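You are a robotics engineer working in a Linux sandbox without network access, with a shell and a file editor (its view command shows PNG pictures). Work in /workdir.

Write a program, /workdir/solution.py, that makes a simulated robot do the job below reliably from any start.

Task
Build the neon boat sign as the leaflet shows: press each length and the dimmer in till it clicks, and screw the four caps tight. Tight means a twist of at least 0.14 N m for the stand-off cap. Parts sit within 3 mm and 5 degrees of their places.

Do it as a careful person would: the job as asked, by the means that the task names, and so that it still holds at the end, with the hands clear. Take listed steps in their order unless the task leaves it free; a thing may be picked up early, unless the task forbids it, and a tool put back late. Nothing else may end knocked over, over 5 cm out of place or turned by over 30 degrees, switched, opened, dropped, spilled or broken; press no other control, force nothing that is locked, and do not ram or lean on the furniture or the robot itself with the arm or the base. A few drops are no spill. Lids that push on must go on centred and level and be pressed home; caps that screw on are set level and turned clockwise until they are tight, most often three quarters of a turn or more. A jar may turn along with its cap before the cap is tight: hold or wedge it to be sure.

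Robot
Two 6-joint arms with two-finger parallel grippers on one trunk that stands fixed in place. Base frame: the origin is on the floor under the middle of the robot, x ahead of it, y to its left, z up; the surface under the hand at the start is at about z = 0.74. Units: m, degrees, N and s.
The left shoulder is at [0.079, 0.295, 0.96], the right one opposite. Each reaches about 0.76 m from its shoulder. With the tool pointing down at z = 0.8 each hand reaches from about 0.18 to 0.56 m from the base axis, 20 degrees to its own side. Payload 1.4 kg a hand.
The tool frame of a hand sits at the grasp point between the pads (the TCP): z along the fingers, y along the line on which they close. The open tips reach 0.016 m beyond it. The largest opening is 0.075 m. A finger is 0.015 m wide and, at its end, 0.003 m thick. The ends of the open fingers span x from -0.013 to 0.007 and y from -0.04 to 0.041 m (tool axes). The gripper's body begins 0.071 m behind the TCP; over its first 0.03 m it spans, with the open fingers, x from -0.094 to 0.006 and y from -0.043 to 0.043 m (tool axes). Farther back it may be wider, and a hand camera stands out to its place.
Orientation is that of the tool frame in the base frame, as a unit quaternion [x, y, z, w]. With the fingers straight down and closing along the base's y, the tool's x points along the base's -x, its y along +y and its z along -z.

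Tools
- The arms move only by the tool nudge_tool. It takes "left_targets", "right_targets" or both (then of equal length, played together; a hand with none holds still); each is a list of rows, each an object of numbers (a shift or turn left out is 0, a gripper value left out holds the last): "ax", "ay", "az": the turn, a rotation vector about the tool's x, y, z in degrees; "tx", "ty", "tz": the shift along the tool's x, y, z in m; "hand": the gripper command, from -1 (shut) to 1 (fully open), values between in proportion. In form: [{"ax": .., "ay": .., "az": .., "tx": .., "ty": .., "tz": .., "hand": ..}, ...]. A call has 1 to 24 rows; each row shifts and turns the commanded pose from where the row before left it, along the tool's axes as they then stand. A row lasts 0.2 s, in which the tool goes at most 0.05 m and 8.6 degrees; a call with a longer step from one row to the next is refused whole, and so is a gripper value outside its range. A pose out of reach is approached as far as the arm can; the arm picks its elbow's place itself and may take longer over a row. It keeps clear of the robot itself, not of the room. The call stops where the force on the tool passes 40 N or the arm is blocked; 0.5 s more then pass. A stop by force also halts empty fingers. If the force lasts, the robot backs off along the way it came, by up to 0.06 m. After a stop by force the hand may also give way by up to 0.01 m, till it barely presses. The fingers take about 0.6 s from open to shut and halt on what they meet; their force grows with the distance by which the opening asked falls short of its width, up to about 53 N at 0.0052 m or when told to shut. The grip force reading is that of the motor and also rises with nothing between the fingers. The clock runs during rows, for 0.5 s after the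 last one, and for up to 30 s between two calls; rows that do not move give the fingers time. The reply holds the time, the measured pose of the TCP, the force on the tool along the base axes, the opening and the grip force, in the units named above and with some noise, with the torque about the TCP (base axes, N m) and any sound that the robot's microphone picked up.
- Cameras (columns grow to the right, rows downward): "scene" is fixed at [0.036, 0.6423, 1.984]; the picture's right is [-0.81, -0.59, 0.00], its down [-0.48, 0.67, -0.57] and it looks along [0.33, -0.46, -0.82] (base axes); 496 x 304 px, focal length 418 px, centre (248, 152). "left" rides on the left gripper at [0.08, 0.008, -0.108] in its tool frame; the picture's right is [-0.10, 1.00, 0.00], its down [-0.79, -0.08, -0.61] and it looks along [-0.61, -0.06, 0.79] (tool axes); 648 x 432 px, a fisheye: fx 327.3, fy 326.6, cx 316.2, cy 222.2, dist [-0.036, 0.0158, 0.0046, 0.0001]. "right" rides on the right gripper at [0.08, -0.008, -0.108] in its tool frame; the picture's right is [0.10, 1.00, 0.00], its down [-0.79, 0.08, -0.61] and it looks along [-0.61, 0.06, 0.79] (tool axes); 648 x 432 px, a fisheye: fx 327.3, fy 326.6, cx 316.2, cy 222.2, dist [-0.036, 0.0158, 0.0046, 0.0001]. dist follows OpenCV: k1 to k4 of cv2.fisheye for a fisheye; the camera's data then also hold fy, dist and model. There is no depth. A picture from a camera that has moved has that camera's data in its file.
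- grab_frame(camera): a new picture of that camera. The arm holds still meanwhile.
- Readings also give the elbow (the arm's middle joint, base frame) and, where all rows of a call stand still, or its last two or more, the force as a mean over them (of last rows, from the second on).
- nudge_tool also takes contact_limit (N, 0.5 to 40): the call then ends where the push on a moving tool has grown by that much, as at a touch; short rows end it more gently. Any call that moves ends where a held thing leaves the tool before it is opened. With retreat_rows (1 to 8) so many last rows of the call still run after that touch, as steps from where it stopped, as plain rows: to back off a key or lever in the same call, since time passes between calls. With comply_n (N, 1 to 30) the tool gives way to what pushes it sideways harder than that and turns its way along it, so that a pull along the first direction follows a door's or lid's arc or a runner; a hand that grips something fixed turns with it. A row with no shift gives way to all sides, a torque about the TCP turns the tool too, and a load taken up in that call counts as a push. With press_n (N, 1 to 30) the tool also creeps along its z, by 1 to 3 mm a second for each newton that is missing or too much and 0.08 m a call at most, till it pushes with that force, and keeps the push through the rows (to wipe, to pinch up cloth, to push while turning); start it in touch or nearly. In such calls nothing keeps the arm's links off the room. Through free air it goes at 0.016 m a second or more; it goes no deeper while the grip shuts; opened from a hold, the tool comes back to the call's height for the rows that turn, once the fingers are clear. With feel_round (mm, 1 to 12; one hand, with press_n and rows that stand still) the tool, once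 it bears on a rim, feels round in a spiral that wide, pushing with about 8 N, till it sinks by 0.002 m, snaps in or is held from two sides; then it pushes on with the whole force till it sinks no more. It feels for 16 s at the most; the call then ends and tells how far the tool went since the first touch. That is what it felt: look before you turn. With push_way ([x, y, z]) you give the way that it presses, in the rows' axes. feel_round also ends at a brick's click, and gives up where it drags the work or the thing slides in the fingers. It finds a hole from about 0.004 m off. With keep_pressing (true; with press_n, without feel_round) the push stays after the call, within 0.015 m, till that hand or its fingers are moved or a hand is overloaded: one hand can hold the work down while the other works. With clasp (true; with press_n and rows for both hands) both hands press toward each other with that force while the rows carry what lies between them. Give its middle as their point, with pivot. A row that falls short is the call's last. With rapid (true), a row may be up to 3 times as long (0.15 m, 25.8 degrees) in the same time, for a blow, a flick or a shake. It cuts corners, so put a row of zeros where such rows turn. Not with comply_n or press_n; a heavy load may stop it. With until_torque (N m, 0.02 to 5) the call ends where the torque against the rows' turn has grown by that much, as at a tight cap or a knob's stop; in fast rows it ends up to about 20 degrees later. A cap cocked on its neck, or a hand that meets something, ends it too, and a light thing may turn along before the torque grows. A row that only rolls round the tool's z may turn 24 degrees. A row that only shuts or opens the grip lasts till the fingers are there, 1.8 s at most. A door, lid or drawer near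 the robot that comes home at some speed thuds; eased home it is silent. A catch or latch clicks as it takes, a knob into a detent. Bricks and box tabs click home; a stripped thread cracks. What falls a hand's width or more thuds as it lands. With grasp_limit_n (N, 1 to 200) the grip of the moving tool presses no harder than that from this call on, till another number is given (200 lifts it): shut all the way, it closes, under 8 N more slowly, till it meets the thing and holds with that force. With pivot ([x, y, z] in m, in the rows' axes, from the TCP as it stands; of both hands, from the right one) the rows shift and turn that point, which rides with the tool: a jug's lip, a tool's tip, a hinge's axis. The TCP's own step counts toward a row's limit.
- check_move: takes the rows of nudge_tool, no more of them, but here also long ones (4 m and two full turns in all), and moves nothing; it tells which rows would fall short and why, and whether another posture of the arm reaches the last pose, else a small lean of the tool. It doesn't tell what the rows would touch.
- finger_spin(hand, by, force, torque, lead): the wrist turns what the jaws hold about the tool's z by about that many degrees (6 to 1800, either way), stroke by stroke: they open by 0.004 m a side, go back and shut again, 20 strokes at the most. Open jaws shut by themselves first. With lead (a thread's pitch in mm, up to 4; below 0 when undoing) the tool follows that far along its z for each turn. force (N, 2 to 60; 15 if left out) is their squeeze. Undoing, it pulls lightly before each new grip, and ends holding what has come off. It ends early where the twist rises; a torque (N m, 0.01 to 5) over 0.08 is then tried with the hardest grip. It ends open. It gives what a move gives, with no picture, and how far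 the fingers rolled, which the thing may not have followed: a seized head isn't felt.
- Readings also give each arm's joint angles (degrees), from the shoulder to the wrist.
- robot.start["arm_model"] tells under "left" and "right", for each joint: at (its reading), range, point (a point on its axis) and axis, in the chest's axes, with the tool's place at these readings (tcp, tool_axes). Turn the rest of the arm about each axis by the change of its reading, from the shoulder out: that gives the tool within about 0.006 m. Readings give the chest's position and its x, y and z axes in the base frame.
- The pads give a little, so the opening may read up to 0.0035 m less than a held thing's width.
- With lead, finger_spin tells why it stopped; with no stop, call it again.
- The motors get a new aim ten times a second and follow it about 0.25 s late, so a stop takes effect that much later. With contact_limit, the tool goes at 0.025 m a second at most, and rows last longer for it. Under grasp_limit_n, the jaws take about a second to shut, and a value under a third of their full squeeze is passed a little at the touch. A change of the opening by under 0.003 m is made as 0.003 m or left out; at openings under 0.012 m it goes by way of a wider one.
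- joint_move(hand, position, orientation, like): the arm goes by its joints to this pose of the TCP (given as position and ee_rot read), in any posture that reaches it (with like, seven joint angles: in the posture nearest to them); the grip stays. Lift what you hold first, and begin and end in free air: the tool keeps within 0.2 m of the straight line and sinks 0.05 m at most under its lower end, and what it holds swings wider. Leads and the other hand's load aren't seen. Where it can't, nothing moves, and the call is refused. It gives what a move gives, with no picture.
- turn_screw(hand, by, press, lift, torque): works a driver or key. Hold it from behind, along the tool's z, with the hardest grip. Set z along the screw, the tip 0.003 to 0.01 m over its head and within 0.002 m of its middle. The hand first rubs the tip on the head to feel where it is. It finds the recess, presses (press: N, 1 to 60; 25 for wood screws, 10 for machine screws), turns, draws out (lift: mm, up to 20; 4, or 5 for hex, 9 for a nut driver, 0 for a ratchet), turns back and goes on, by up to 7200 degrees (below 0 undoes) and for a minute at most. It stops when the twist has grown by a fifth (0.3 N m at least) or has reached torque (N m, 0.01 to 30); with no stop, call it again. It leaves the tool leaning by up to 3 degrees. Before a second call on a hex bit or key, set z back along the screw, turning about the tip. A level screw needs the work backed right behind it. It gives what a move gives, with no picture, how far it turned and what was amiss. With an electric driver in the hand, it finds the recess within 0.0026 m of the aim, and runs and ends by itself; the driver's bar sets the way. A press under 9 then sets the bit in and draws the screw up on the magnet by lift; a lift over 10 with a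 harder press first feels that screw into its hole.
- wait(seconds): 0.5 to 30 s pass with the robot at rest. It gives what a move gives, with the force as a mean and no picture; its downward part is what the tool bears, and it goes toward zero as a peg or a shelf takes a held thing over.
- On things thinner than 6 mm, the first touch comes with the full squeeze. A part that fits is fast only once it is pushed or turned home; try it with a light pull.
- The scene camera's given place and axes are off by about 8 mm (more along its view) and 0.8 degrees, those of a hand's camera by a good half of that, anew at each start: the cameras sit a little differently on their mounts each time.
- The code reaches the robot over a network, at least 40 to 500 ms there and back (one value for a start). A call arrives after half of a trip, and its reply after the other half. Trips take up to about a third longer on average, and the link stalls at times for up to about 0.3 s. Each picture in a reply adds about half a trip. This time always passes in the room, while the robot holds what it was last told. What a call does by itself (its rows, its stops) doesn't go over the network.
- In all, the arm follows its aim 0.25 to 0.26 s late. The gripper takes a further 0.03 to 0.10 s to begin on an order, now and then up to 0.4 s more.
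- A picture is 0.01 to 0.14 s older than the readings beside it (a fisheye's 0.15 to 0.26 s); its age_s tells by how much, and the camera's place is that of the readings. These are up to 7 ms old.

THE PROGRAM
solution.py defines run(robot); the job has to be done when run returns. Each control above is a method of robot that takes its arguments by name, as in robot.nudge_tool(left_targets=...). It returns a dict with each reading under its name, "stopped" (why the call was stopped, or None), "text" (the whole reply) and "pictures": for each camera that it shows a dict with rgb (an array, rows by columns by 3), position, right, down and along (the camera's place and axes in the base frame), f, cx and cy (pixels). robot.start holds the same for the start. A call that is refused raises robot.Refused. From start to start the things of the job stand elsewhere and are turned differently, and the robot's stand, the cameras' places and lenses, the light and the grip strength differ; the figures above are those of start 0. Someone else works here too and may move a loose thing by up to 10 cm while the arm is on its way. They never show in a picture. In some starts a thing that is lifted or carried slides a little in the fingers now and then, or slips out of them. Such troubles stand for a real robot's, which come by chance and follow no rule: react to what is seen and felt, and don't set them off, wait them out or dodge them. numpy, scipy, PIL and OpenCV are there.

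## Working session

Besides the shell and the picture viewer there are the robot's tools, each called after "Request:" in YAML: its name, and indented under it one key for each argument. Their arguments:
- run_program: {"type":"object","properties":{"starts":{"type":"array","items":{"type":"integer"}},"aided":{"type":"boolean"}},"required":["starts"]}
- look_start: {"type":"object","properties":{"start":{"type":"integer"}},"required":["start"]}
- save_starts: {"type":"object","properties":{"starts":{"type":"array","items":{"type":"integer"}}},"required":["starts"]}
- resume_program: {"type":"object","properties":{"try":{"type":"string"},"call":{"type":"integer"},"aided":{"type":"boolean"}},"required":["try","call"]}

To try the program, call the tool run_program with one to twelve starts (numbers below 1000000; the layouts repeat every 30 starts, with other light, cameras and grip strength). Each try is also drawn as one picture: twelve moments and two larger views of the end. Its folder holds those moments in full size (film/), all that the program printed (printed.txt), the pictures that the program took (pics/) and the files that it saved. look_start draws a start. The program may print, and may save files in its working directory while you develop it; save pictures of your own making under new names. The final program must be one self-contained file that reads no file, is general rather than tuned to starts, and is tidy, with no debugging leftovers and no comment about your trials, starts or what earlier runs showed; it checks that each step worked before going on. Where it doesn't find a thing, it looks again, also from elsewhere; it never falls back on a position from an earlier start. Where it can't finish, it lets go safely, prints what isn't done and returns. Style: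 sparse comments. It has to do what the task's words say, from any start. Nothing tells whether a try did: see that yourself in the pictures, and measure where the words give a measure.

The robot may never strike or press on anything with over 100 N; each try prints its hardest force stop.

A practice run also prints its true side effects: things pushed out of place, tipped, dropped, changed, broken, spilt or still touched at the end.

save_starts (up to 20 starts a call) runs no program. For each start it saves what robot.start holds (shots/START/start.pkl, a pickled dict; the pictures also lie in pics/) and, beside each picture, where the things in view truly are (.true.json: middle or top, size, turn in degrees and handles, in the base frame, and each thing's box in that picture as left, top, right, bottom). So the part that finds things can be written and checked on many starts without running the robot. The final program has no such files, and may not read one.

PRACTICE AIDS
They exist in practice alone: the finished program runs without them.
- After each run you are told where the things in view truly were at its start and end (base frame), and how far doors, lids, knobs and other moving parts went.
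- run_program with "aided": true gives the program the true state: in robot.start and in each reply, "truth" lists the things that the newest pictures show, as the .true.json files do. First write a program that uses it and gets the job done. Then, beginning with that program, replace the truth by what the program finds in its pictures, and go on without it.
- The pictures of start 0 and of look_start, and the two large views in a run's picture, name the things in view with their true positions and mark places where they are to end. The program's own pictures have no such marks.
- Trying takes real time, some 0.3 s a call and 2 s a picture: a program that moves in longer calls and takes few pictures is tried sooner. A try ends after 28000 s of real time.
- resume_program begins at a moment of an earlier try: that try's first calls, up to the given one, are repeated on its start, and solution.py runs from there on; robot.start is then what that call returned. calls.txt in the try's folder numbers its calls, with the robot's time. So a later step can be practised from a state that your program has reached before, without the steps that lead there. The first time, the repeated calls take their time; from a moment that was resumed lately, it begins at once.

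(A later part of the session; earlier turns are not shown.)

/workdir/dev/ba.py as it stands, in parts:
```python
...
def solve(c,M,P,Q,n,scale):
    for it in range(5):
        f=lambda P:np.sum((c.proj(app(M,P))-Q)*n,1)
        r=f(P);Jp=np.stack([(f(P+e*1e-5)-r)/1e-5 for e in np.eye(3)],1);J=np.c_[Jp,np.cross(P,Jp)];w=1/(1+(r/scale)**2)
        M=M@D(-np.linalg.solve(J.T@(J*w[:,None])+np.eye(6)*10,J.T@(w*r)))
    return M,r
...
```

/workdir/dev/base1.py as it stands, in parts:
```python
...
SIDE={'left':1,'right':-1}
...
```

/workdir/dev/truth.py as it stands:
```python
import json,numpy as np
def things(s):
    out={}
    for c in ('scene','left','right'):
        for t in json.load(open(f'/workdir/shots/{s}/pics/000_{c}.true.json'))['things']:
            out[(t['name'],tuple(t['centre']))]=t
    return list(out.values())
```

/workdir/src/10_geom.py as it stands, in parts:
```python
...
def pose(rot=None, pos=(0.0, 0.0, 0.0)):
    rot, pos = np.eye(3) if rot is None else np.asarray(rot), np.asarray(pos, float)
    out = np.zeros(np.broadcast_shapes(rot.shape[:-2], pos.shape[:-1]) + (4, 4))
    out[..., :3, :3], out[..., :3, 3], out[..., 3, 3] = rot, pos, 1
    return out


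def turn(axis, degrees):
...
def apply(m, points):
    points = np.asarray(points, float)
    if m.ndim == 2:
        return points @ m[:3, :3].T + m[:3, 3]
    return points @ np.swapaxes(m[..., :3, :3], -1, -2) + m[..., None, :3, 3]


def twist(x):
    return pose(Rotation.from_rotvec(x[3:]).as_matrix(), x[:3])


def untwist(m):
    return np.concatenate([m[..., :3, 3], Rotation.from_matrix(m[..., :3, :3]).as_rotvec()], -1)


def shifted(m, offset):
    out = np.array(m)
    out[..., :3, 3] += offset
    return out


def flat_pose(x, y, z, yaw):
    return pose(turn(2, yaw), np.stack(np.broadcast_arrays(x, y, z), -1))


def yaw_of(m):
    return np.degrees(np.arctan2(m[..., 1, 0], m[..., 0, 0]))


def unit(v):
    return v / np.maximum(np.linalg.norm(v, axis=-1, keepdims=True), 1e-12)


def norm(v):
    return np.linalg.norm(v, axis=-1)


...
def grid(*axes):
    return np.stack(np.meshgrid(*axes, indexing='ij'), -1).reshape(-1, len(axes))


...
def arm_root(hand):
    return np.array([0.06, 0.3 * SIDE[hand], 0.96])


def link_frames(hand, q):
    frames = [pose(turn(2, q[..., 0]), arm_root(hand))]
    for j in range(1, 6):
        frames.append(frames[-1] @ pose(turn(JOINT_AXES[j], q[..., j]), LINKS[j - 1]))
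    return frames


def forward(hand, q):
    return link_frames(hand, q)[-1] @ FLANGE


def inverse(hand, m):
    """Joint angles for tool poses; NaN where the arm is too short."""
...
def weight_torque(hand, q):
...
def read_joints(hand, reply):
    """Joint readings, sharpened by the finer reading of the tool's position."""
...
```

View /workdir/tmp/board9.png

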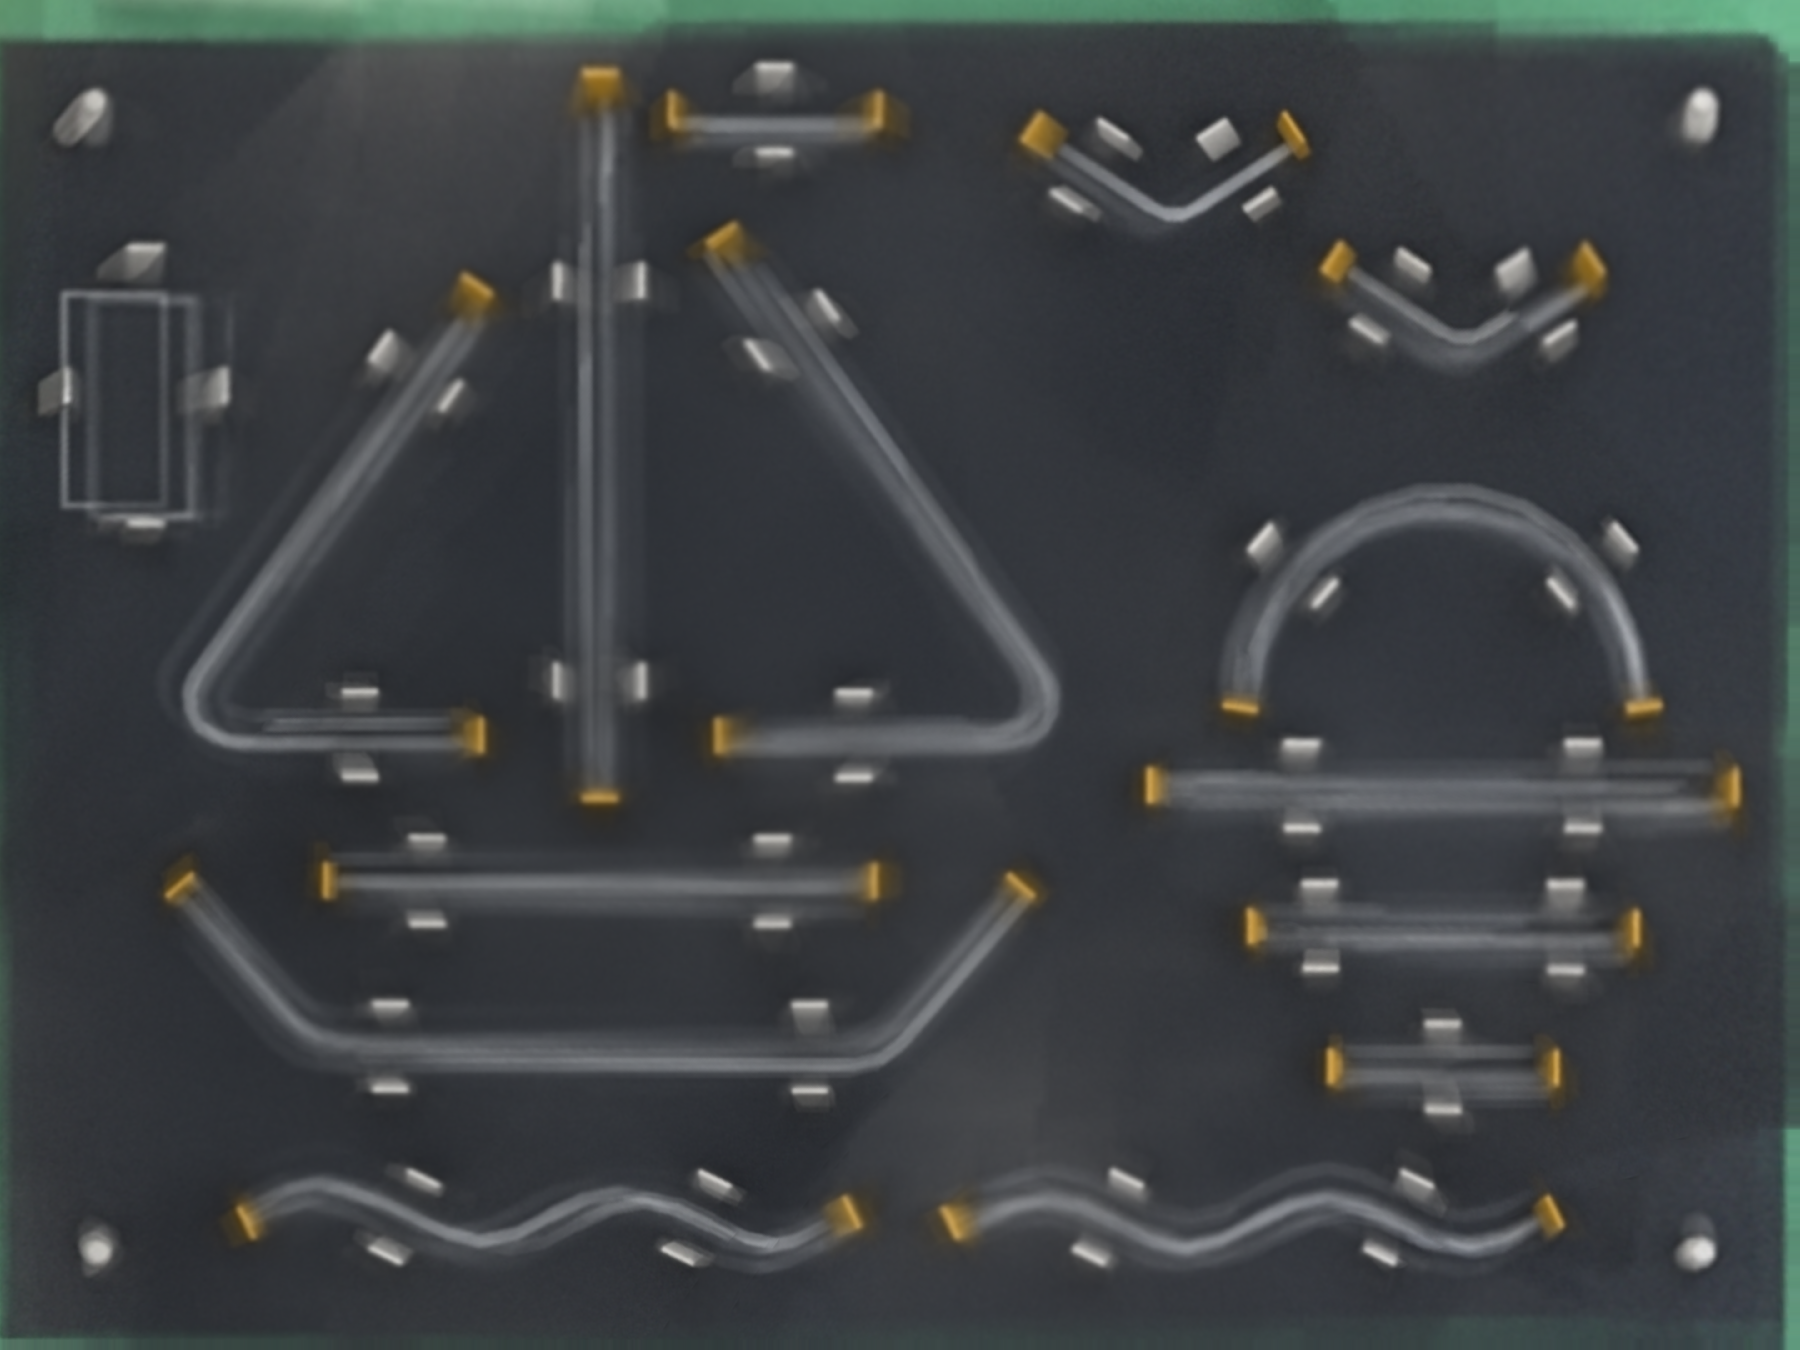

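```bash
cd /workdir && cat > src/20_shapes.py <<'E'
# ---------------------------------------------------------------- the kit (mm; board: x right, y up)

MM = 0.001
BOARD_HALF = np.array([0.18, 0.135])
CLIP_HEIGHT = 0.0095
D_SECTION = np.array([(-6, 4.5), (-6, 0), (-2, 0), (2, 0), (6, 0), (6, 4.5)]
                     + [(6 * np.cos(a), 9 + 6 * np.sin(a)) for a in np.linspace(0, np.pi, 9)]) * MM


def resample(line, step):
    run = np.concatenate([[0], np.cumsum(norm(np.diff(line, axis=0)))])
    at = np.linspace(0, run[-1], max(int(round(run[-1] / step)), 1) + 1)
    return np.stack([np.interp(at, run, column) for column in line.T], 1)


def filleted(corners, radius):
    corners = np.array(corners, float)
    out = [corners[0]]
    for a, b, c in zip(corners, corners[1:], corners[2:]):
        u, v = unit(a - b), unit(c - b)
        half = np.arccos(u @ v) / 2
        centre = b + unit(u + v) * radius / np.sin(half)
        spokes = [b + w * radius / np.tan(half) - centre for w in (u, v)]
        out += list(centre + radius * unit(np.linspace(*spokes, 16)))
    return np.array(out + [corners[-1]])


def tangents(line):
    return unit(np.gradient(line, axis=0))


def sweep(line, section):
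    across = np.cross(UP, tangents(line))
    return line[:, None] + across[:, None] * section[:, :1] + UP * section[:, 1:]


class Shape:
    """A solid made of rings, resting on z = 0, with the line along which it can be gripped."""

    def __init__(self, name, colour, rings, line, width, turns=(0,)):
        self.name, self.colour, self.rings, self.line, self.width, self.turns = name, colour, rings, line, width, turns
        self.points = rings.reshape(-1, 3)
        self.height, self.radius = self.points[:, 2].max(), norm(self.points[:, :2]).max()
        self.upright, self.on_side, self.to_upright = self, None, np.eye(4)
        along, around = np.diff(rings, axis=0), np.roll(rings, -1, 1) - rings
        faces = unit(np.cross(around[:-1] + around[1:], along + np.roll(along, -1, 1)))
        edges = [(rings[:-1] + along / 2, along, faces, np.roll(faces, 1, 1))]
        for end, sign in ((0, -1), (-1, 1)):
            lid = np.broadcast_to(sign * unit(along[end].mean(0)), faces[end].shape)
            edges.append((rings[end] + around[end] / 2, around[end], faces[end], lid))
        self.edges = [np.concatenate([e[i].reshape(-1, 3) for e in edges]) for i in range(4)]

    def outline(self, eye):
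        """Points of the silhouette seen from the eye, and the outward directions there."""
        at, along, first, second = self.edges
        rim = np.sum((eye - at) * first, 1) * np.sum((eye - at) * second, 1) < 0
        out = unit(np.cross(along[rim], eye - at[rim]))
        return at[rim], out * np.sign(np.sum(out * (first + second)[rim], 1, keepdims=True))


def make_length(name, colour, path, turns=(0,)):
    line = resample(np.c_[path, np.zeros(len(path))] * MM, 0.004)
    shape = Shape(name, colour, sweep(line, D_SECTION), line, 0.012, turns)
    if len(path) == 2:
        lay = pose(turn(0, 90), (0, 0.0075, 0.006))
        shape.on_side = Shape(name, colour, apply(lay, shape.rings), line, 0.015)
        shape.on_side.upright, shape.on_side.to_upright = shape, lay
    return shape


def make_straight(name, colour, length):
    return make_length(name, colour, [(-length / 2, 0), (length / 2, 0)], (0, 180))


def make_dimmer():
    line = np.linspace((-0.025, 0, 0), (0.025, 0, 0), 13)
    section = resample(np.array([(-13, 0), (13, 0), (13, 15), (-13, 15), (-13, 0)]) * MM, 0.0041)[:-1]
    return Shape('dimmer', 'grey', sweep(line, section), line, 0.026, (0, 180))


def make_cap():
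    rim = turn(2, np.arange(0, 360, 15)) @ (0.01, 0, 0)
    return Shape('cap', 'grey', rim + np.linspace(0, 0.012, 4)[:, None, None] * UP, np.zeros((1, 3)), 0.02)


class Place:
    """Where a part belongs on the board, and the clips that take it."""

    def __init__(self, shape, x, y, clips=(), yaw=0):
        self.shape, self.seat = shape, flat_pose(x * MM, y * MM, 0, yaw)
        self.clips, self.state = np.reshape(clips, (-1, 2)) * MM, 'empty'


def make_places():
    """The leaflet's steps, in their order."""
    u, a = np.linspace(-58, 58, 117), np.linspace(0, np.pi, 90)
    wave = make_length('wave', 'blue', np.c_[u, 4.9 * np.sin(u * np.pi / 29)], (0, 180))
    hull = make_length('hull', 'red', filleted([(-82, 15), (-56, -15), (56, -15), (82, 15)], 18))
    jib = make_length('jib', 'green', filleted([(28, 44), (-34, -44), (28, -44)], 9))
    mainsail = make_length('mainsail', 'pink', filleted([(-32, 49), (38, -49), (-32, -49)], 9))
    sun = make_length('sun', 'orange', np.c_[40 * np.cos(a), 40 * np.sin(a) - 20])
    gull = make_length('gull', 'white', filleted([(-24, 7.5), (0, -8), (24, 7.5)], 9))
    cap = make_cap()
    return [Place(wave, -70, -108, [(-29, 0), (29, 0)]), Place(wave, 70, -108, [(-29, 0), (29, 0)]),
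            Place(hull, -60, -59, [(-42, -15), (42, -15)]),
            Place(make_straight('deck line', 'white', 104), -60, -41, [(-34.5, 0), (34.5, 0)]),
            Place(make_straight('mast', 'white', 140), -60, 48, [(-49, 0), (30.5, 0)], 90),
            Place(make_straight('pennant', 'red', 36), -25, 113, [(0, 0)]),
            Place(jib, -114, 32, [(17.5, 28.5), (6, -44)]),
            Place(mainsail, -2, 37, [(-19.5, 31.5), (-7.5, -49)]),
            Place(make_straight('horizon', 'purple', 112), 108, -22, [(-28, 0), (28, 0)]),
            Place(sun, 108, 16, [(-30, 6.7), (30, 6.7)]),
            Place(make_straight('long gleam', 'yellow', 72), 108, -50, [(-24.5, 0), (24.5, 0)]),
            Place(make_straight('short gleam', 'yellow', 40), 108, -78, [(0, 0)]),
            Place(gull, 52, 100.5, [(-14.6, 1), (14.6, 1)]), Place(gull, 112, 74.4, [(-14.6, 1), (14.6, 1)]),
            Place(make_dimmer(), -150, 58, [(0, 0)], 90)] + [Place(cap, x, y) for x, y in grid((160, -160), (-115, 115))]


# ---------------------------------------------------------------- the hand (tool frame)

MOUNT = {'left': pose(Rotation.from_matrix([[-0.0972, -0.7871, -0.6091], [0.9953, -0.0768, -0.0596],
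                                            [0.0002, -0.6121, 0.7908]]).as_matrix(), (0.0798, 0.0079, -0.1073)),
         'right': pose(Rotation.from_matrix([[0.0978, -0.787, -0.6091], [0.9952, 0.0773, 0.06],
                                             [-0.0002, -0.6121, 0.7908]]).as_matrix(), (0.0799, -0.0079, -0.1073))}
FINGER_CORNERS = np.array([
    [(5.94, 0, 16), (6.41, 2.37, 16), (6.41, 7.23, -11.49), (6.51, 23.21, -50), (-4.49, -0.82, 16), (-46.71, 1.56, -31.18)],
    [(5.25, 0, 16), (6.62, 2.87, 16), (6.34, 7.87, -11.12), (6.62, 23.69, -50), (-4.43, -0.13, 16), (-46.81, 2.18, -31.08)]]) * MM
FINGER_RINGS = np.array([[(6.4, 0, z), (6.4, thick, z), (back, thick, z), (back, 0, z)] for z, thick, back in
                         ((16, 2.7, -4.5), (-11.3, 7.6, -29), (-31, 15.6, -47), (-50, 23.5, -52), (-71, 24, -52))]) * MM
WIDE_OPEN = 0.075


def finger(points, side, opening):
    return (points + np.array([0, opening / 2, 0])) * np.array([1, side, 1])
E
cat > src/30_vision.py <<'E'
# ---------------------------------------------------------------- pictures

TABLE_RGB = np.array([76.0, 130.0, 102.0])
COLOURS = {  # hue from, to; saturation from, to; least brightness
    'table': (136, 168, 0.27, 0.54, 35), 'red': (-14, 15, 0.48, 1, 65), 'orange': (16, 41, 0.55, 1, 115),
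    'yellow': (43, 72, 0.42, 1, 100), 'green': (105, 141, 0.54, 1, 65), 'blue': (196, 225, 0.58, 1, 85),
    'purple': (255, 298, 0.35, 1, 75), 'pink': (310, 348, 0.22, 0.75, 100), 'white': (0, 360, 0, 0.22, 135),
    'grey': (0, 360, 0, 0.2, 72), 'floor': (195, 235, 0.25, 0.7, 45)}


def sample(image, at):
    at = np.asarray(at, np.float32)
    return cv2.remap(image, at[..., 0], at[..., 1], cv2.INTER_LINEAR)


def disc(radius):
    return cv2.getStructuringElement(cv2.MORPH_ELLIPSE, (2 * radius + 1,) * 2)


def table_gain(rgb, otherwise):
    """Channel gains that give the green table top its usual colour."""
    pixels = rgb[:340:3, ::3].reshape(-1, 3).astype(float)
    r, g, b = pixels.T
    green = (g > 1.35 * r) & (g < 2.2 * r) & (g > 1.1 * b) & (g < 1.55 * b) & (g > 60)
    return TABLE_RGB / np.median(pixels[green], 0) if green.sum() > 600 else otherwise


class Picture:
    def __init__(self, shot, gain, mount, opening):
        self.focal, self.centre = np.array([shot['f'], shot['fy']]), np.array([shot['cx'], shot['cy']])
        self.dist, self.opening, self.masks = shot['dist'], opening, {}
        self.rgb = cv2.GaussianBlur(shot['rgb'].astype(np.float32), (0, 0), 0.7) * gain.astype(np.float32)
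        self.hsv = cv2.cvtColor(self.rgb, cv2.COLOR_RGB2HSV)
        self.camera = self.tool = None
        self.set_mount(mount)

    def set_mount(self, mount):
        self.mount = mount
        clear = np.zeros(self.rgb.shape[:2], np.uint8)
        cv2.circle(clear, tuple(int(c) for c in self.centre), int(1.07 * self.focal[0]), 1, -1)
        slides = grid((0.008, -0.05), np.linspace(-0.062, 0.062, 5), (-0.052, -0.09))
        solids = [slides] + [finger(FINGER_RINGS[i:i + 2].reshape(-1, 3), side, self.opening)
                             for side in (1, -1) for i in range(3)]
        for solid in solids:
            cv2.fillConvexPoly(clear, cv2.convexHull(self.project(apply(inv(mount), solid)).astype(np.int32)), 0)
        self.clear = cv2.erode(clear, disc(4), borderValue=0).astype(np.float32)

    def place(self, tool):
        self.tool, self.camera = tool, tool @ self.mount

    def project(self, points):
        off = np.maximum(norm(points[..., :2]), 1e-9)
        angle = np.minimum(np.arctan2(off, points[..., 2]), 1.5)
        bent = angle * np.polyval([*self.dist[::-1], 1], angle ** 2)
        return points[..., :2] * (bent / off)[..., None] * self.focal + self.centre

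    def mask(self, colour):
        if colour not in self.masks:
            low, high, pale, strong, dim = COLOURS[colour]
            hue, saturation, value = np.moveaxis(self.hsv, -1, 0)
            self.masks[colour] = (((hue - low) % 360 <= high - low) & (saturation >= pale)
                                  & (saturation <= strong) & (value >= dim)).astype(np.float32)
        return self.masks[colour]

    def pixels(self, frame, points):
        return self.project(apply(inv(self.camera) @ frame, points))


def plane_points(half, step, z=0.0):
    x, y = (np.arange(-h, h + step / 2, step) for h in half)
    return np.stack(np.broadcast_arrays(x, y[:, None], z), -1)


# ---------------------------------------------------------------- fitting models to edges

def profiles(picture, to_camera, points, across, reach):
    """Pixel rows across the given points, in half-pixel steps, and a pixel's size at each."""
    at, across = apply(to_camera, points), across @ to_camera[:3, :3].T
    size = norm(at) / picture.focal[0]
    steps = np.arange(-2 * reach, 2 * reach + 1) / 2
    return picture.project(at[:, None] + (across * size[:, None])[:, None] * steps[:, None]), size, steps


def summit(strength, choice, steps):
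    rows, best = np.arange(len(choice)), choice.argmax(1).clip(2, len(steps) - 3)
    a, b, c = (strength[rows, best + d] for d in (-2, 0, 2))
    return steps[best] + np.clip(0.5 * (a - c) / np.minimum(a - 2 * b + c, -1e-6), -0.75, 0.75), choice[rows, best]


def measure_edges(picture, to_camera, points, across, reach, inside, clear):
    """Finds, across each point, where a mask ends. Gives offsets (px), pixel sizes, found and visible."""
    at, size, steps = profiles(picture, to_camera, points, across, reach + 3)
    rgb, member, free = sample(picture.rgb, at), sample(inside, at), sample(clear, at)
    strength, steps = norm(rgb[:, 6:-2] - rgb[:, 2:-6]), steps[4:-4]
    gate = member[:, :-8] * (1 - member[:, 8:]) * free[:, :-8] * free[:, 8:]
    offset, score = summit(strength, np.minimum(strength, 30 + strength / 4) * gate * (1 - 0.3 * (steps / reach) ** 2), steps)
    return offset, size, score > 10, free[:, len(steps) // 2:len(steps) // 2 + 9].min(1) > 0.5


def measure_lines(picture, to_camera, points, across, reach, widths, clear):
    """The same for thin light lines of the given apparent widths."""
    at, size, steps = profiles(picture, to_camera, points, across, reach + 14)
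    grey, free = sample(picture.rgb, at).min(-1), sample(clear, at)
    half = np.clip(np.rint(widths / size), 2, 11).astype(int)[:, None]
    rows, columns = np.arange(len(points))[:, None], np.arange(24, len(steps) - 24)
    left, right = grey[rows, columns - 2 * half], grey[rows, columns + 2 * half]
    strength = sum(grey[rows, columns + k * (half // 2)] for k in (-1, 0, 1)) / 3 - (left + right) / 2
    gate = (abs(left - right) < 0.5 * strength) * free[rows, columns - 2 * half] * free[rows, columns + 2 * half]
    offset, score = summit(strength, np.minimum(strength, 20 + strength / 4) * gate, steps[columns])
    visible = (free[:, len(steps) // 2] > 0.5) & (widths / size > 1.2)
    return offset, size, (score > 11) & visible, visible


class Fit:
    """Refines a pose on measured edges. The guess is trusted as far as the spreads (m, degrees) about the pivot say."""

    def __init__(self, measure, guess, spreads, reaches, pivot=(0, 0, 0), start=None):
        prior = np.diag(1 / np.r_[spreads[:3], np.radians(spreads[3:])] ** 2)
        about = pose(None, pivot)
        self.pose = guess if start is None else start
        for reach in reaches:
            points, across, offset, size, found, visible, trust = (np.concatenate(c) for c in zip(*measure(self.pose, reach)))
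            jac = (np.c_[across, np.cross(points - pivot, across)] / size[:, None])[found]
            away, step = untwist(inv(guess @ about) @ self.pose @ about), np.zeros(6)
            for scale in (reach, reach / 2, reach / 4, reach / 4):
                weight = trust[found] / (1 + ((offset[found] - jac @ step) / scale) ** 2) ** 2
                self.information = jac.T @ (jac * weight[:, None])
                step = np.linalg.solve(self.information + prior, jac.T @ (weight * offset[found]) - prior @ away)
            self.pose = self.pose @ about @ twist(step) @ inv(about)
        miss = np.full(len(offset), 9.0)
        miss[found] = abs(offset[found] - jac @ step)
        self.count, self.visible = int((miss < 1.2).sum()), int((visible | found).sum())
        self.share = self.count / max(self.visible, 1)
        self.misfit = np.mean(np.minimum(miss[visible | found], 2) ** 2) if self.visible else 4.0
        self.covariance = np.linalg.inv(self.information + prior)


def shape_edges(picture, frame, shape, reach, clear=None, trust=1.0):
    to_camera = inv(picture.camera) @ frame
    points, across = shape.outline(inv(to_camera)[:3, 3])
    clear = picture.clear if clear is None else clear
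    found = measure_edges(picture, to_camera, points, across, reach, picture.mask(shape.colour), clear)
    return points, across, *found, np.full(len(points), trust)


def fit_shape(pictures, shape, guess, spreads, reaches, start=None):
    return Fit(lambda frame, reach: [shape_edges(p, frame, shape, reach) for p in pictures],
               guess, spreads, reaches, start=start)


def fit_mount(hand, pictures):
    """Finds the camera's true place on the hand from the outline of the fingers."""
    def outline(picture):
        points, across = [], []
        for corners, side in zip(FINGER_CORNERS, (SIDE[hand], -SIDE[hand])):
            c = finger(corners, side, picture.opening)
            for a, b, count, ends in ((0, 1, 2, 0.3), (1, 2, 7, 0.1), (2, 3, 10, 0.12), (5, 4, 14, 0.08)):
                at = c[a] + np.linspace(ends, 1 - ends, count)[:, None] * (c[b] - c[a])
                points.append(at)
                across.append(side * unit(np.cross(c[b] - c[a], at - eye)))
        return np.concatenate(points), np.concatenate(across)

    def measure(to_camera, reach):
        for p, (points, across) in zip(pictures, outlines):
            found = measure_edges(p, to_camera, points, across, reach, 1 - p.mask('table'), np.ones_like(p.clear))
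            yield points, across, *found, np.ones(len(points))

    eye, nominal = MOUNT[hand][:3, 3], inv(MOUNT[hand])
    outlines = [outline(p) for p in pictures]
    shifts, score = grid(*[np.arange(-15, 15.1, 1.5) * MM] * 3), 0
    for p, (points, across) in zip(pictures, outlines):
        outer, inner = (sample(p.mask('table'), p.project(apply(nominal, points + side * across + shifts[:, None])))
                        for side in (MM, -MM))
        score = score + (outer - inner).sum(1)
    fit = Fit(measure, nominal, (0.006,) * 3 + (0.35,) * 3, (6, 4, 3, 3), eye,
              nominal @ pose(None, shifts[score.argmax()]))
    return inv(fit.pose) if fit.count > 30 * len(pictures) else None


# ---------------------------------------------------------------- seeing the board

def printed_lines(places):
    lines = [apply(p.seat, p.shape.line[1:-1]) for p in places if p.state == 'empty' and p.shape.width < 0.013]
    lines = [resample(line, 0.005) for line in lines] or [np.zeros((2, 3))]
    return np.concatenate(lines), np.concatenate([tangents(line) for line in lines])


def board_rim():
    t = np.linspace(-0.95, 0.95, 30)
    sides = [(np.c_[t, t * 0 + s], (0, s, 0)) for s in (1, -1)] + [(np.c_[t * 0 + s, t], (s, 0, 0)) for s in (1, -1)]
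    points = np.concatenate([at * (BOARD_HALF - 0.0005) for at, _ in sides])
    return np.c_[points, np.zeros(len(points))], np.repeat([out for _, out in sides], len(t), 0).astype(float)


def covered(picture, solids):
    """The picture's clear pixels, less those behind the given (pose, shape) pairs."""
    clear = picture.clear.astype(np.uint8)
    for frame, shape in solids:
        rings = picture.pixels(frame, shape.rings).astype(np.int32)
        for pair in zip(rings, rings[1:]):
            cv2.fillConvexPoly(clear, cv2.convexHull(np.concatenate(pair)), 0)
    return cv2.erode(clear, disc(2)).astype(np.float32)


def fit_board(picture, places, guess, spreads, reaches, held=(), start=None):
    lines, along = printed_lines(places)
    rim, outward = board_rim()
    seated = [p for p in places if p.state == 'seated']
    clear = covered(picture, held)
    bare = covered(picture, [*held, *[(guess @ p.seat, p.shape) for p in seated]])

    def measure(frame, reach):
        to_camera = inv(picture.camera) @ frame
        eye = inv(to_camera)[:3, 3]
        across = unit(np.cross(along, lines - eye))
        widths = 0.003 * abs(np.sum(across * np.cross(UP, along), 1))
        yield lines, across, *measure_lines(picture, to_camera, lines, across, reach, widths, bare), np.full(len(lines), 2.0)
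        far = np.sum((eye - rim) * outward, 1) < 0
        across = unit(np.cross(np.cross(UP, outward), eye - rim))[far]
        found = measure_edges(picture, to_camera, rim[far], across, reach, 1 - picture.mask('table'), bare)
        yield rim[far], across, *found, np.full(far.sum(), 0.4)
        for p in seated:
            points, across, *found = shape_edges(picture, frame @ p.seat, p.shape, reach, clear, 0.4)
            yield apply(p.seat, points), across @ p.seat[:3, :3].T, *found

    return Fit(measure, guess, spreads, reaches, apply(inv(guess), picture.tool[:3, 3]), start)


def best_match(image, stamp):
    _, score, _, corner = cv2.minMaxLoc(cv2.matchTemplate(image, stamp, cv2.TM_CCORR))
    return score, np.array(corner) - (np.array(image.shape) - stamp.shape)[::-1] / 2


def align_board(picture, places, guess):
    """Slides, turns and scales the pattern of lines and parts till it lies on the picture."""
    step = 0.002
    at = picture.pixels(guess, plane_points((0.27, 0.22), step))
    light = cv2.morphologyEx(sample(picture.rgb.max(-1), at), cv2.MORPH_TOPHAT, disc(5))
    image = cv2.GaussianBlur(np.minimum(light, 30) * sample(picture.clear, at), (0, 0), 1.2)
    points = np.concatenate([apply(p.seat, p.shape.line) for p in places])
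    matches = []
    for scale, yaw in grid(np.arange(0.88, 1.13, 0.04), np.arange(-6, 7, 2)):
        stamp = np.zeros((181, 221), np.float32)
        x, y = np.rint((points @ turn(2, yaw).T)[:, :2] * scale / step + (110, 90)).astype(int).T
        stamp[y, x] = 1
        matches.append((*best_match(image, stamp), scale, yaw))
    _, shift, scale, yaw = max(matches, key=lambda m: m[0])
    eye = apply(inv(guess), picture.camera[:3, 3])
    return guess @ pose(turn(2, yaw), eye + (np.r_[shift * step, 0] - eye) / scale)


def search_board(picture, places):
    """Looks for the board anywhere on the table; gives its fit or None."""
    step, middle = 0.006, flat_pose(0.45, 0, BOARD_Z, 0)
    at = picture.pixels(middle, plane_points((0.48, 0.6), step))
    dark = ((picture.hsv[..., 2] < 85) & (picture.mask('table') + picture.mask('floor') == 0)).astype(np.float32)
    image = sample((dark - picture.mask('table')) * picture.clear, at)
    around = plane_points((0.27, 0.27), step)
    matches = []
    for yaw in range(0, 180, 5):
        outside = (abs(around @ turn(2, yaw))[..., :2] - BOARD_HALF).max(-1)
        matches.append((*best_match(image, np.float32((outside < 0) - 0.8 * (abs(outside - 0.02) < 0.02))), yaw))
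    first = max(matches, key=lambda m: m[0])
    crosswise = max((m for m in matches if 45 < (m[2] - first[2]) % 180 < 135), key=lambda m: m[0])
    for _, shift, yaw in (first, crosswise):
        guesses = [align_board(picture, places, middle @ flat_pose(*shift * step, 0, yaw + half)) for half in (0, 180)]
        fits = [fit_board(picture, places, g, (0.03,) * 3 + (5,) * 3, (10, 8, 6, 4, 3, 3)) for g in guesses]
        best = max(fits, key=lambda f: f.count)
        if best.count > 90 and best.share > 0.6:
            return best
    return None
E
cat > dev/load.py <<'E'
import glob,pickle,time,sys,json
for _f in sorted(glob.glob('/workdir/src/*.py')):
    exec(compile(open(_f).read(),_f,'exec'))
np.set_printoptions(precision=3,suppress=True,linewidth=200)
def draw(picture,frame,shape,im,col=(255,0,255),sc=1):
    pts,_=shape.outline(apply(inv(frame),picture.camera[:3,3]))
    for u in picture.pixels(frame,pts): cv2.circle(im,tuple(int(round(c*16)) for c in (u+.5)*sc-.5),12,col,-1,cv2.LINE_AA,4)
E
cat > tmp/t.py <<'E'
exec(open('dev/load.py').read())
places=make_places()
for s in (0,3,4,6,8,17,19,22):
    L=[e for e in pickle.load(open(f'runs/006_start{s}/log.pkl','rb')) if e['tag']=='fing']
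    for h in ('left','right'):
        P=[Picture(e['pic'],table_gain(e['pic']['rgb'],np.ones(3)),MOUNT[h],e['rep'][h+'_width']) for e in L if e['hand']==h]
        o=[]
        for sub in ([0],[0,3],[1,2]):
            t=time.time();m=fit_mount(h,[P[i] for i in sub]);t=time.time()-t
            o.append('None' if m is None else str((apply(MOUNT[h]@inv(m),[0,0,.01])*1e3).round(1))+str(np.degrees(untwist(MOUNT[h]@inv(m))[3:]).round(1)))
        print(s,h,*o,round(t,2))
E
python3 tmp/t.py
```

```text
0 left [-5.3 -0.4 13.9][ 0.1 -0.1 -0. ] [-5.2 -0.4 13.9][ 0.1 -0.2  0. ] [-5.5 -0.4 14.3][ 0.1 -0.2 -0. ] 0.55
0 right [ 9.1 -0.8  3.7][0.1 0.2 0.2] [ 9.2 -0.7  3.5][0.3 0.2 0.5] [ 9.  -0.7  3.9][0.3 0.2 0.4] 0.55
3 left [ 2.  -1.2 10.4][0.1 0.1 0. ] [ 2.8 -0.7  9.1][0.1 0.2 0.1] [ 2.8 -0.7  9.1][0.1 0.2 0. ] 0.43
3 right None [ 4.8 -1.1  5.4][0.1 0.1 0.1] None 0.59
4 left [7.6 2.6 6.7][-0.1  0.1  0. ] [7.7 2.5 6.6][-0.1  0.1 -0. ] [7.7 2.5 6.6][-0.1  0.2 -0. ] 0.59
4 right [ 3.7  1.9 10.8][-0.  -0.   0.1] [ 3.7  1.9 10.8][ 0.  -0.1  0.2] [ 3.8  1.9 10.6][ 0.  -0.   0.2] 0.51
6 left [-1.2 -0.3  9.8][-0.2 -0.   0.1] [-1.2 -0.1  9.8][-0.1  0.   0.4] [-1.3 -0.2  9.8][-0.1  0.1  0.3] 0.67
6 right [3.4 1.1 9.5][-0.3 -0.4  0.1] [3.3 1.  9.6][-0.4 -0.5 -0.1] [3.1 1.  9.8][-0.4 -0.4 -0.1] 0.56
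8 left [ 4.1 -0.4 -1.5][ 0.2 -0.1 -0. ] [ 4.1 -0.4 -1.5][ 0.2 -0.2  0. ] [ 4.2 -0.4 -1.7][ 0.2 -0.1  0. ] 0.5
8 right [4.6 0.9 1.9][ 0.2  0.1 -0.1] [4.7 0.9 1.8][ 0.3  0.1 -0.1] [4.7 0.9 1.9][ 0.3  0.1 -0. ] 0.59
17 left [-0.7 -5.9 12.2][ 0.2  0.1 -0. ] [-0.7 -5.9 12.2][0.3 0.2 0.1] [-0.8 -5.9 12.2][0.2 0.2 0.1] 0.68
17 right [-8.   0.3 17.5][ 0.  -0.2 -0.1] [-8.   0.2 17.5][-0.  -0.2 -0.2] [-8.   0.3 17.5][-0.  -0.2 -0.1] 0.5
19 left [ 2.5  0.3 10.9][ 0.1  0.1 -0. ] [ 2.5  0.3 11. ][0.1 0.1 0. ] [ 2.5  0.3 11. ][ 0.1  0.1 -0. ] 0.47
19 right [-4.8 -5.6 19.9][-0.   0.   0.1] [-4.8 -5.5 19.9][ 0.  -0.   0.3] [-4.7 -5.5 19.7][-0.   0.1  0.3] 0.48
22 left [-5.4 -3.2 19.9][ 0.1  0.1 -0.1] [-5.3 -3.3 19.7][-0.2  0.2 -0.2] [-5.4 -3.3 19.9][-0.1  0.2 -0.2] 0.47
22 right [-1.1 -2.8 10.8][-0.  -0.1  0.1] [-1.  -2.8 10.9][ 0.  -0.1  0.1] [-1.2 -2.8 11.2][-0.  -0.1  0.1] 0.47
```

```bash
cd /workdir && python3 - <<'E'
import re
s=open('src/30_vision.py').read()
s=s.replace("""    shifts, score = grid(*[np.arange(-15, 15.1, 1.5) * MM] * 3), 0
""","""    sideways = np.arange(-10.5, 11, 1.5)
    shifts, score = grid(sideways, sideways, np.arange(-24, 25, 3)) @ nominal[:3, :3] * MM, 0
""")
open('src/30_vision.py','w').write(s)
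E
cat > tmp/t.py <<'E'
exec(open('dev/load.py').read());exec(open('dev/truth.py').read())
places=make_places()
for s in range(40):
    st=pickle.load(open(f'shots/{s}/start.pkl','rb'));b=[t for t in things(s) if 'board' in t['name']][0];o=[]
    for h in ('left','right'):
        p=Picture(st['pictures'][h],table_gain(st['pictures'][h]['rgb'],np.ones(3)),MOUNT[h],.075);p.place(forward(h,read_joints(h,st)))
        t=time.time();f=search_board(p,places);t=time.time()-t
        o.append('%-46s'%('None' if f is None else '%d %.2f %s %.0f'%(f.count,f.share,((f.pose[:3,3]-[*b['centre'][:2],BOARD_Z])*1e3).round(),(yaw_of(f.pose)-b['yaw']+180)%360-180))+'%.1fs'%t)
    print(s,*o)
E
python3 tmp/t.py
```

```text
0 189 0.84 [11. -6.  3.] 1                      1.6s 175 0.85 [-11.  11.  13.] -1                  1.7s
1 305 0.97 [ -8.  16. -27.] -1                  1.7s 214 0.92 [-5.  4.  3.] 2                      1.8s
2 267 0.96 [ 14. -14.   8.] 3                   1.9s 250 0.88 [-49.   0.   1.] 6                   2.0s
3 240 0.94 [-13.   6. -10.] -1                  2.3s 215 0.94 [-9. -5. -7.] -1                     1.8s
4 210 0.94 [ 7. -5. 16.] 1                      1.8s 187 0.90 [ 4. -2.  5.] -1                     1.7s
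5 322 0.95 [-14.  -2.   5.] 1                   1.6s 213 0.94 [-11.   5.   1.] 3                   1.6s
6 265 0.91 [-6. -2. -3.] -0                     1.8s 222 0.90 [-51.   7. -10.] 7                   1.8s
7 251 0.95 [-19.  -3. -11.] -3                  1.5s 160 0.86 [-11.   8.  -6.] 1                   1.5s
8 259 0.89 [ 0. 25. -5.] 1                      1.5s 209 0.85 [ 20. -25.   6.] -2                  1.5s
9 325 0.95 [-3.  2.  0.] -0                     1.6s 234 0.87 [-14.  -0.   7.] 0                   1.8s
10 229 0.93 [ -4. -21.  14.] -4                  1.4s 247 0.93 [ 7. -2.  8.] 2                      1.7s
11 138 0.91 [-18.  -3. -25.] -3                  1.9s 187 0.96 [3. 4. 6.] -0                        1.9s
12 275 0.95 [  5.  11. -10.] 2                   1.9s 173 0.81 [17. -7. 19.] -1                     1.8s
13 182 0.93 [15. -4. 10.] 2                      2.0s 168 0.85 [ 2. -5. -6.] 1                      1.9s
14 247 0.91 [ 4. -7.  0.] -1                     1.8s 229 0.85 [-18.  17.   9.] 3                   1.9s
15 102 0.84 [ 32.  20. -16.] 3                   2.1s 240 0.90 [ -9.  -7. -10.] 1                   2.0s
16 204 0.92 [ -3. -37.  27.] -3                  2.1s 106 0.91 [ 18. -14.  -1.] -3                  2.1s
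17 217 0.90 [-15.  -9. -12.] -2                  1.9s 174 0.89 [ 2.  3. -5.] 1                      1.8s
18 297 0.92 [ 12.   5. -19.] -1                  2.0s 252 0.88 [ 1. -3.  2.] -3                     2.3s
19 236 0.89 [ 19.  13. -10.] 3                   2.0s 139 0.90 [ 30. -42.  -9.] -4                  2.0s
20 258 0.95 [  1.   6. -14.] -1                  1.9s 260 0.86 [-17.  -3. -12.] 3                   1.9s
21 337 0.95 [-17.   2. -11.] 1                   1.9s 136 0.76 [19. -8.  3.] -1                     2.1s
22 188 0.91 [ -8.   9. -33.] 0                   2.4s 143 0.95 [ -5. -14.  -5.] 2                   2.4s
23 288 0.95 [10. -5.  2.] 2                      2.4s 258 0.93 [-11.   6.   2.] 1                   2.4s
24 256 0.88 [-20.   6. -21.] -1                  2.5s 264 0.92 [-6. -9. -2.] 1                      2.0s
25 255 0.93 [-4.  2.  4.] -0                     1.9s 215 0.87 [ -2. -11.  -6.] -0                  1.8s
26 238 0.92 [-14.  -2.  -7.] -1                  1.9s 158 0.87 [10. -6. -6.] -0                     1.9s
27 246 0.89 [-1. -5. 12.] 3                      1.9s 237 0.92 [-25.   5.   8.] 3                   2.1s
28 337 0.95 [-17.   9. -12.] -4                  1.9s 205 0.85 [ 1.  0. 14.] 0                      2.2s
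29 240 0.91 [12.  3. -2.] 1                      2.3s 211 0.93 [  2. -15.   3.] 2                   2.0s
30 None                                          4.4s 178 0.86 [-3.  9.  5.] 0                      2.5s
31 245 0.94 [ -7.  25. -15.] -1                  2.3s 224 0.95 [-6. -6.  0.] 1                      2.0s
32 265 0.95 [ 14. -15.  16.] 3                   2.2s 259 0.91 [-41.   5.  -7.] 6                   2.0s
33 None                                          4.5s 207 0.90 [-6.  1. -7.] -1                     2.0s
34 179 0.94 [11. -9. 13.] 1                      2.0s 178 0.89 [ 6. -4.  9.] -0                     2.1s
35 279 0.89 [-11.   1.  -6.] 1                   1.9s 210 0.94 [-19.   2.  12.] 2                   2.1s
36 226 0.90 [-1. -0. -4.] 0                      1.9s 219 0.88 [-55.   5. -10.] 7                   1.9s
37 226 0.95 [-17.  -4. -10.] -2                  2.1s 162 0.87 [ -6.   1. -20.] 1                   2.4s
38 275 0.91 [ -3.  16. -18.] 1                   2.4s 212 0.87 [ 28. -28.  -1.] -2                  2.4s
39 297 0.93 [-15.  -6.  -3.] -0                  2.5s 234 0.87 [-7.  1. -4.] -0                     2.0s
```

```bash
cd /workdir && cat > tmp/t2.py <<'E'
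exec(open('dev/load.py').read())
places=make_places()
par,V=pickle.load(open('tmp/ba.pkl','rb'));out=[]
for v in V:
    e=v['e'];h=e['hand'];p=Picture(e['pic'],table_gain(e['pic']['rgb'],np.ones(3)),MOUNT[h],e['rep'][h+'_width']);q=read_joints(h,e['rep']);p.place(forward(h,q))
    t=time.time();f=fit_board(p,places,p.camera@v['M'],(.01,)*3+(2,)*3,(5,3,3));t=time.time()-t
    out.append(dict(s=v['s'],h=h,q=q,qc=inverse(h,e['cmd']),M=inv(p.camera)@f.pose,B=v['B'],info=f.information,n=f.count,share=f.share,mis=f.misfit,t=t,sd=np.sqrt(np.diag(f.covariance))))
pickle.dump(out,open('tmp/views.pkl','wb'))
for k in ('n','share','mis','t','sd'): print(k,np.percentile([o[k] for o in out],[0,10,50,90,100],axis=0)*(1e3 if k=='sd' else 1))
E
python3 tmp/t2.py
```

```text
n [177.  206.  248.5 306.7 341. ]
share [0.816 0.886 0.94  0.975 1.   ]
mis [0.041 0.11  0.267 0.483 0.743]
t [0.033 0.039 0.045 0.055 0.101]
sd [[0.106 0.061 0.089 0.95  0.82  0.574]
 [0.134 0.112 0.125 1.192 1.092 0.7  ]
 [0.234 0.173 0.201 1.752 1.569 0.914]
 [0.347 0.307 0.328 2.331 2.158 1.128]
 [0.481 0.413 0.489 2.894 3.556 1.373]]
```

```bash
cd /workdir && cat > tmp/kcal3.py <<'E'
exec(open('dev/load.py').read())
from scipy.optimize import least_squares
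V=pickle.load(open('tmp/views.pkl','rb'));X0=MOUNT
S=[]
for s in (9,0,2):
  for h in ('left','right'):
    W=[v for v in V if v['s']==s and v['h']==h];q=np.array([v['q'] for v in W])
    S.append(dict(s=s,h=h,q=q,qc=np.array([v['qc'] for v in W]),g=weight_torque(h,q),M=np.array([v['M'] for v in W]),B=W[0]['B']))
DB=np.array([.35,1.7,1.3,1.2,1.05,.85])
def run(sig,label,zp=1):
    def res(x,show=False):
        out=[];st=x[:19];pr=[st*.01]
        for i,d in enumerate(S):
            p=x[28+i*21:28+i*21+21];b=x[19+i//2*3:22+i//2*3]
            dr=np.clip((d['qc']-d['q'])/DB*1.3,-1,1)
            qq=d['q']+p[:6]*sig[0]*np.array([.5,.7,.7,2,2,1])+st[:6]*d['g']*[0,1,1,1,1,0]+st[6:12]*dr+st[12:18]*np.tanh(d['g']/.1)*[0,0,0,1,1,0]
            root=pose(None,arm_root(d['h']));F=link_frames(d['h'],qq)
            Tl=F[-1]@FLANGE
            Tl=shifted(Tl,(F[2][:,:3,3]-F[1][:,:3,3])*p[18]*sig[5]+(F[3][:,:3,3]-F[2][:,:3,3])*p[19]*sig[5]+(F[4][:,:3,3]-F[3][:,:3,3])*p[20]*sig[5])
            Tl=root@twist(p[6:12]*np.repeat(sig[1:3],3))@inv(root)@Tl
            Tc=Tl@twist(p[12:18]*np.repeat(sig[3:5],3))@X0[d['h']]
            B=d['B']@twist(np.r_[b[:2]*.0003,st[18]*.001*zp,0,0,b[2]*.005]);Em=Tc@d['M']@inv(B);pt=Tl[:,:3,3]
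            out.append(np.c_[((Em[:,:3,:3]@pt[...,None])[...,0]+Em[:,:3,3]-pt)/.0003,np.degrees(untwist(Em)[:,3:])/.07]);pr+=[p,b*.7]
            if show: print('  ',d['s'],d['h'][0],(out[-1].std(0)*[.3,.3,.3,.07,.07,.07]).round(2),'off',(p[:6]*sig[0]*np.array([.5,.7,.7,2,2,1])).round(1),'base',(p[6:9]*sig[1]*1e3).round(1),np.degrees(p[9:12]*sig[2]).round(2),'fl',(p[12:15]*sig[3]*1e3).round(0),np.degrees(p[15:18]*sig[4]).round(1),(p[18:]*sig[5]*1e3).round(1))
        if show: print('   sag',st[:6],'lash',st[6:12],'glash',st[12:18],'z',st[18])
        return np.r_[np.ravel(out),np.concatenate(pr)]
    o=least_squares(res,np.zeros(28+21*6),max_nfev=8);print(label,'cost',o.cost);res(o.x,True)
run([1,.004,.01,.01,.06,.003],'all')
run([1,.004,.01,.01,.06,1e-6],'noscale',0)
E
python3 tmp/kcal3.py
```

```text
all cost 390.2599303150314
   9 l [0.24 0.28 0.19 0.08 0.06 0.07] off [ 0.   0.3 -0.  -1.3  0.1 -0. ] base [-5.2  0.5  0.5] [-0.07 -0.99  0.02] fl [ 2. -2.  1.] [ 0.3  0.3 -0.1] [ 1.4 -0.2 -0.7]
   9 r [0.3  0.39 0.18 0.05 0.05 0.09] off [-0.1 -0.2  0.2 -1.4  0.6 -0. ] base [-3.5  0.4  0.5] [-0.15 -0.59 -0.1 ] fl [-6.  2.  9.] [ 0.1 -0.9 -0.2] [ 0.2 -2.7  0.9]
   0 l [0.27 0.36 0.23 0.08 0.09 0.08] off [0.1 0.5 0.3 0.8 0.5 0. ] base [ 3.  -1.9  1.2] [-0.1  -1.13  0.13] fl [ 5.  2. -4.] [-0.1  0.1  0.8] [ 0.1  1.1 -1. ]
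   0 r [0.26 0.37 0.27 0.06 0.06 0.07] off [ 0.2 -0.1 -0.6 -2.5 -1.5 -0. ] base [-10.6   0.5   0.5] [-0.08 -0.27  0.31] fl [-9.  1.  4.] [-0.3 -0.5 -0.4] [-2.1 -3.3 -0.1]
   2 l [0.37 0.32 0.25 0.06 0.07 0.1 ] off [-0.3  0.2  0.1  1.8  1.9  0.2] base [ 8.6 -1.6 -1.6] [-0.08 -0.98 -0.43] fl [ 3.  4. -6.] [ 0.  -0.5  2.3] [-0.4  0.3 -0.3]
   2 r [0.22 0.28 0.15 0.04 0.05 0.06] off [-0.1  0.1  0.3  0.6  0.5  0.5] base [ 4.1 -3.5 -1. ] [-0.05 -0.99 -0.16] fl [-9.  7.  3.] [ 0.1 -0.5  5.4] [ 0.5  0.3 -0.5]
   sag [ 0.     0.044  0.016  0.256  0.592 -0.   ] lash [-0.177 -0.096 -0.034 -0.057 -0.108 -0.066] glash [-0.     0.     0.     0.156  0.014  0.   ] z 3.6565358401325745
noscale cost 399.7722943189732
   9 l [0.25 0.28 0.19 0.08 0.06 0.07] off [ 0.   0.4  0.  -1.4  0.1 -0. ] base [-5.1  0.3 -2.4] [-0.08 -0.99  0.02] fl [ 2. -2.  1.] [ 0.3  0.3 -0.1] [ 0.  0. -0.]
   9 r [0.29 0.42 0.19 0.05 0.05 0.09] off [-0.1 -0.2  0.2 -1.5  0.6 -0. ] base [-4.   0.  -2.1] [-0.14 -0.6  -0.1 ] fl [-5.  2.  9.] [ 0.1 -0.9 -0.2] [ 0. -0. -0.]
   0 l [0.27 0.36 0.24 0.08 0.09 0.08] off [0.1 0.5 0.3 0.8 0.5 0. ] base [ 3.3 -2.1 -2.7] [-0.1  -1.13  0.13] fl [ 5.  2. -4.] [-0.1  0.1  0.8] [-0.  0. -0.]
   0 r [0.26 0.4  0.29 0.06 0.06 0.07] off [ 0.2 -0.1 -0.7 -2.5 -1.5 -0. ] base [-11.7  -0.1  -2.9] [-0.05 -0.31  0.31] fl [-9.  1.  5.] [-0.3 -0.5 -0.3] [-0. -0. -0.]
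   2 l [0.37 0.32 0.25 0.06 0.07 0.1 ] off [-0.3  0.2  0.1  1.9  1.9  0.2] base [ 8.6 -1.6 -5.4] [-0.08 -0.99 -0.43] fl [ 3.  4. -6.] [ 0.  -0.5  2.3] [-0.  0. -0.]
   2 r [0.23 0.27 0.15 0.04 0.05 0.06] off [-0.1  0.1  0.3  0.5  0.5  0.5] base [ 4.3 -3.4 -4.6] [-0.05 -0.99 -0.16] fl [-9.  7.  3.] [ 0.1 -0.5  5.4] [ 0.  0. -0.]
   sag [ 0.     0.045  0.022  0.254  0.607 -0.   ] lash [-0.177 -0.097 -0.035 -0.057 -0.108 -0.066] glash [-0.    -0.    -0.     0.159  0.013  0.   ] z 2.377441281873458e-16
```

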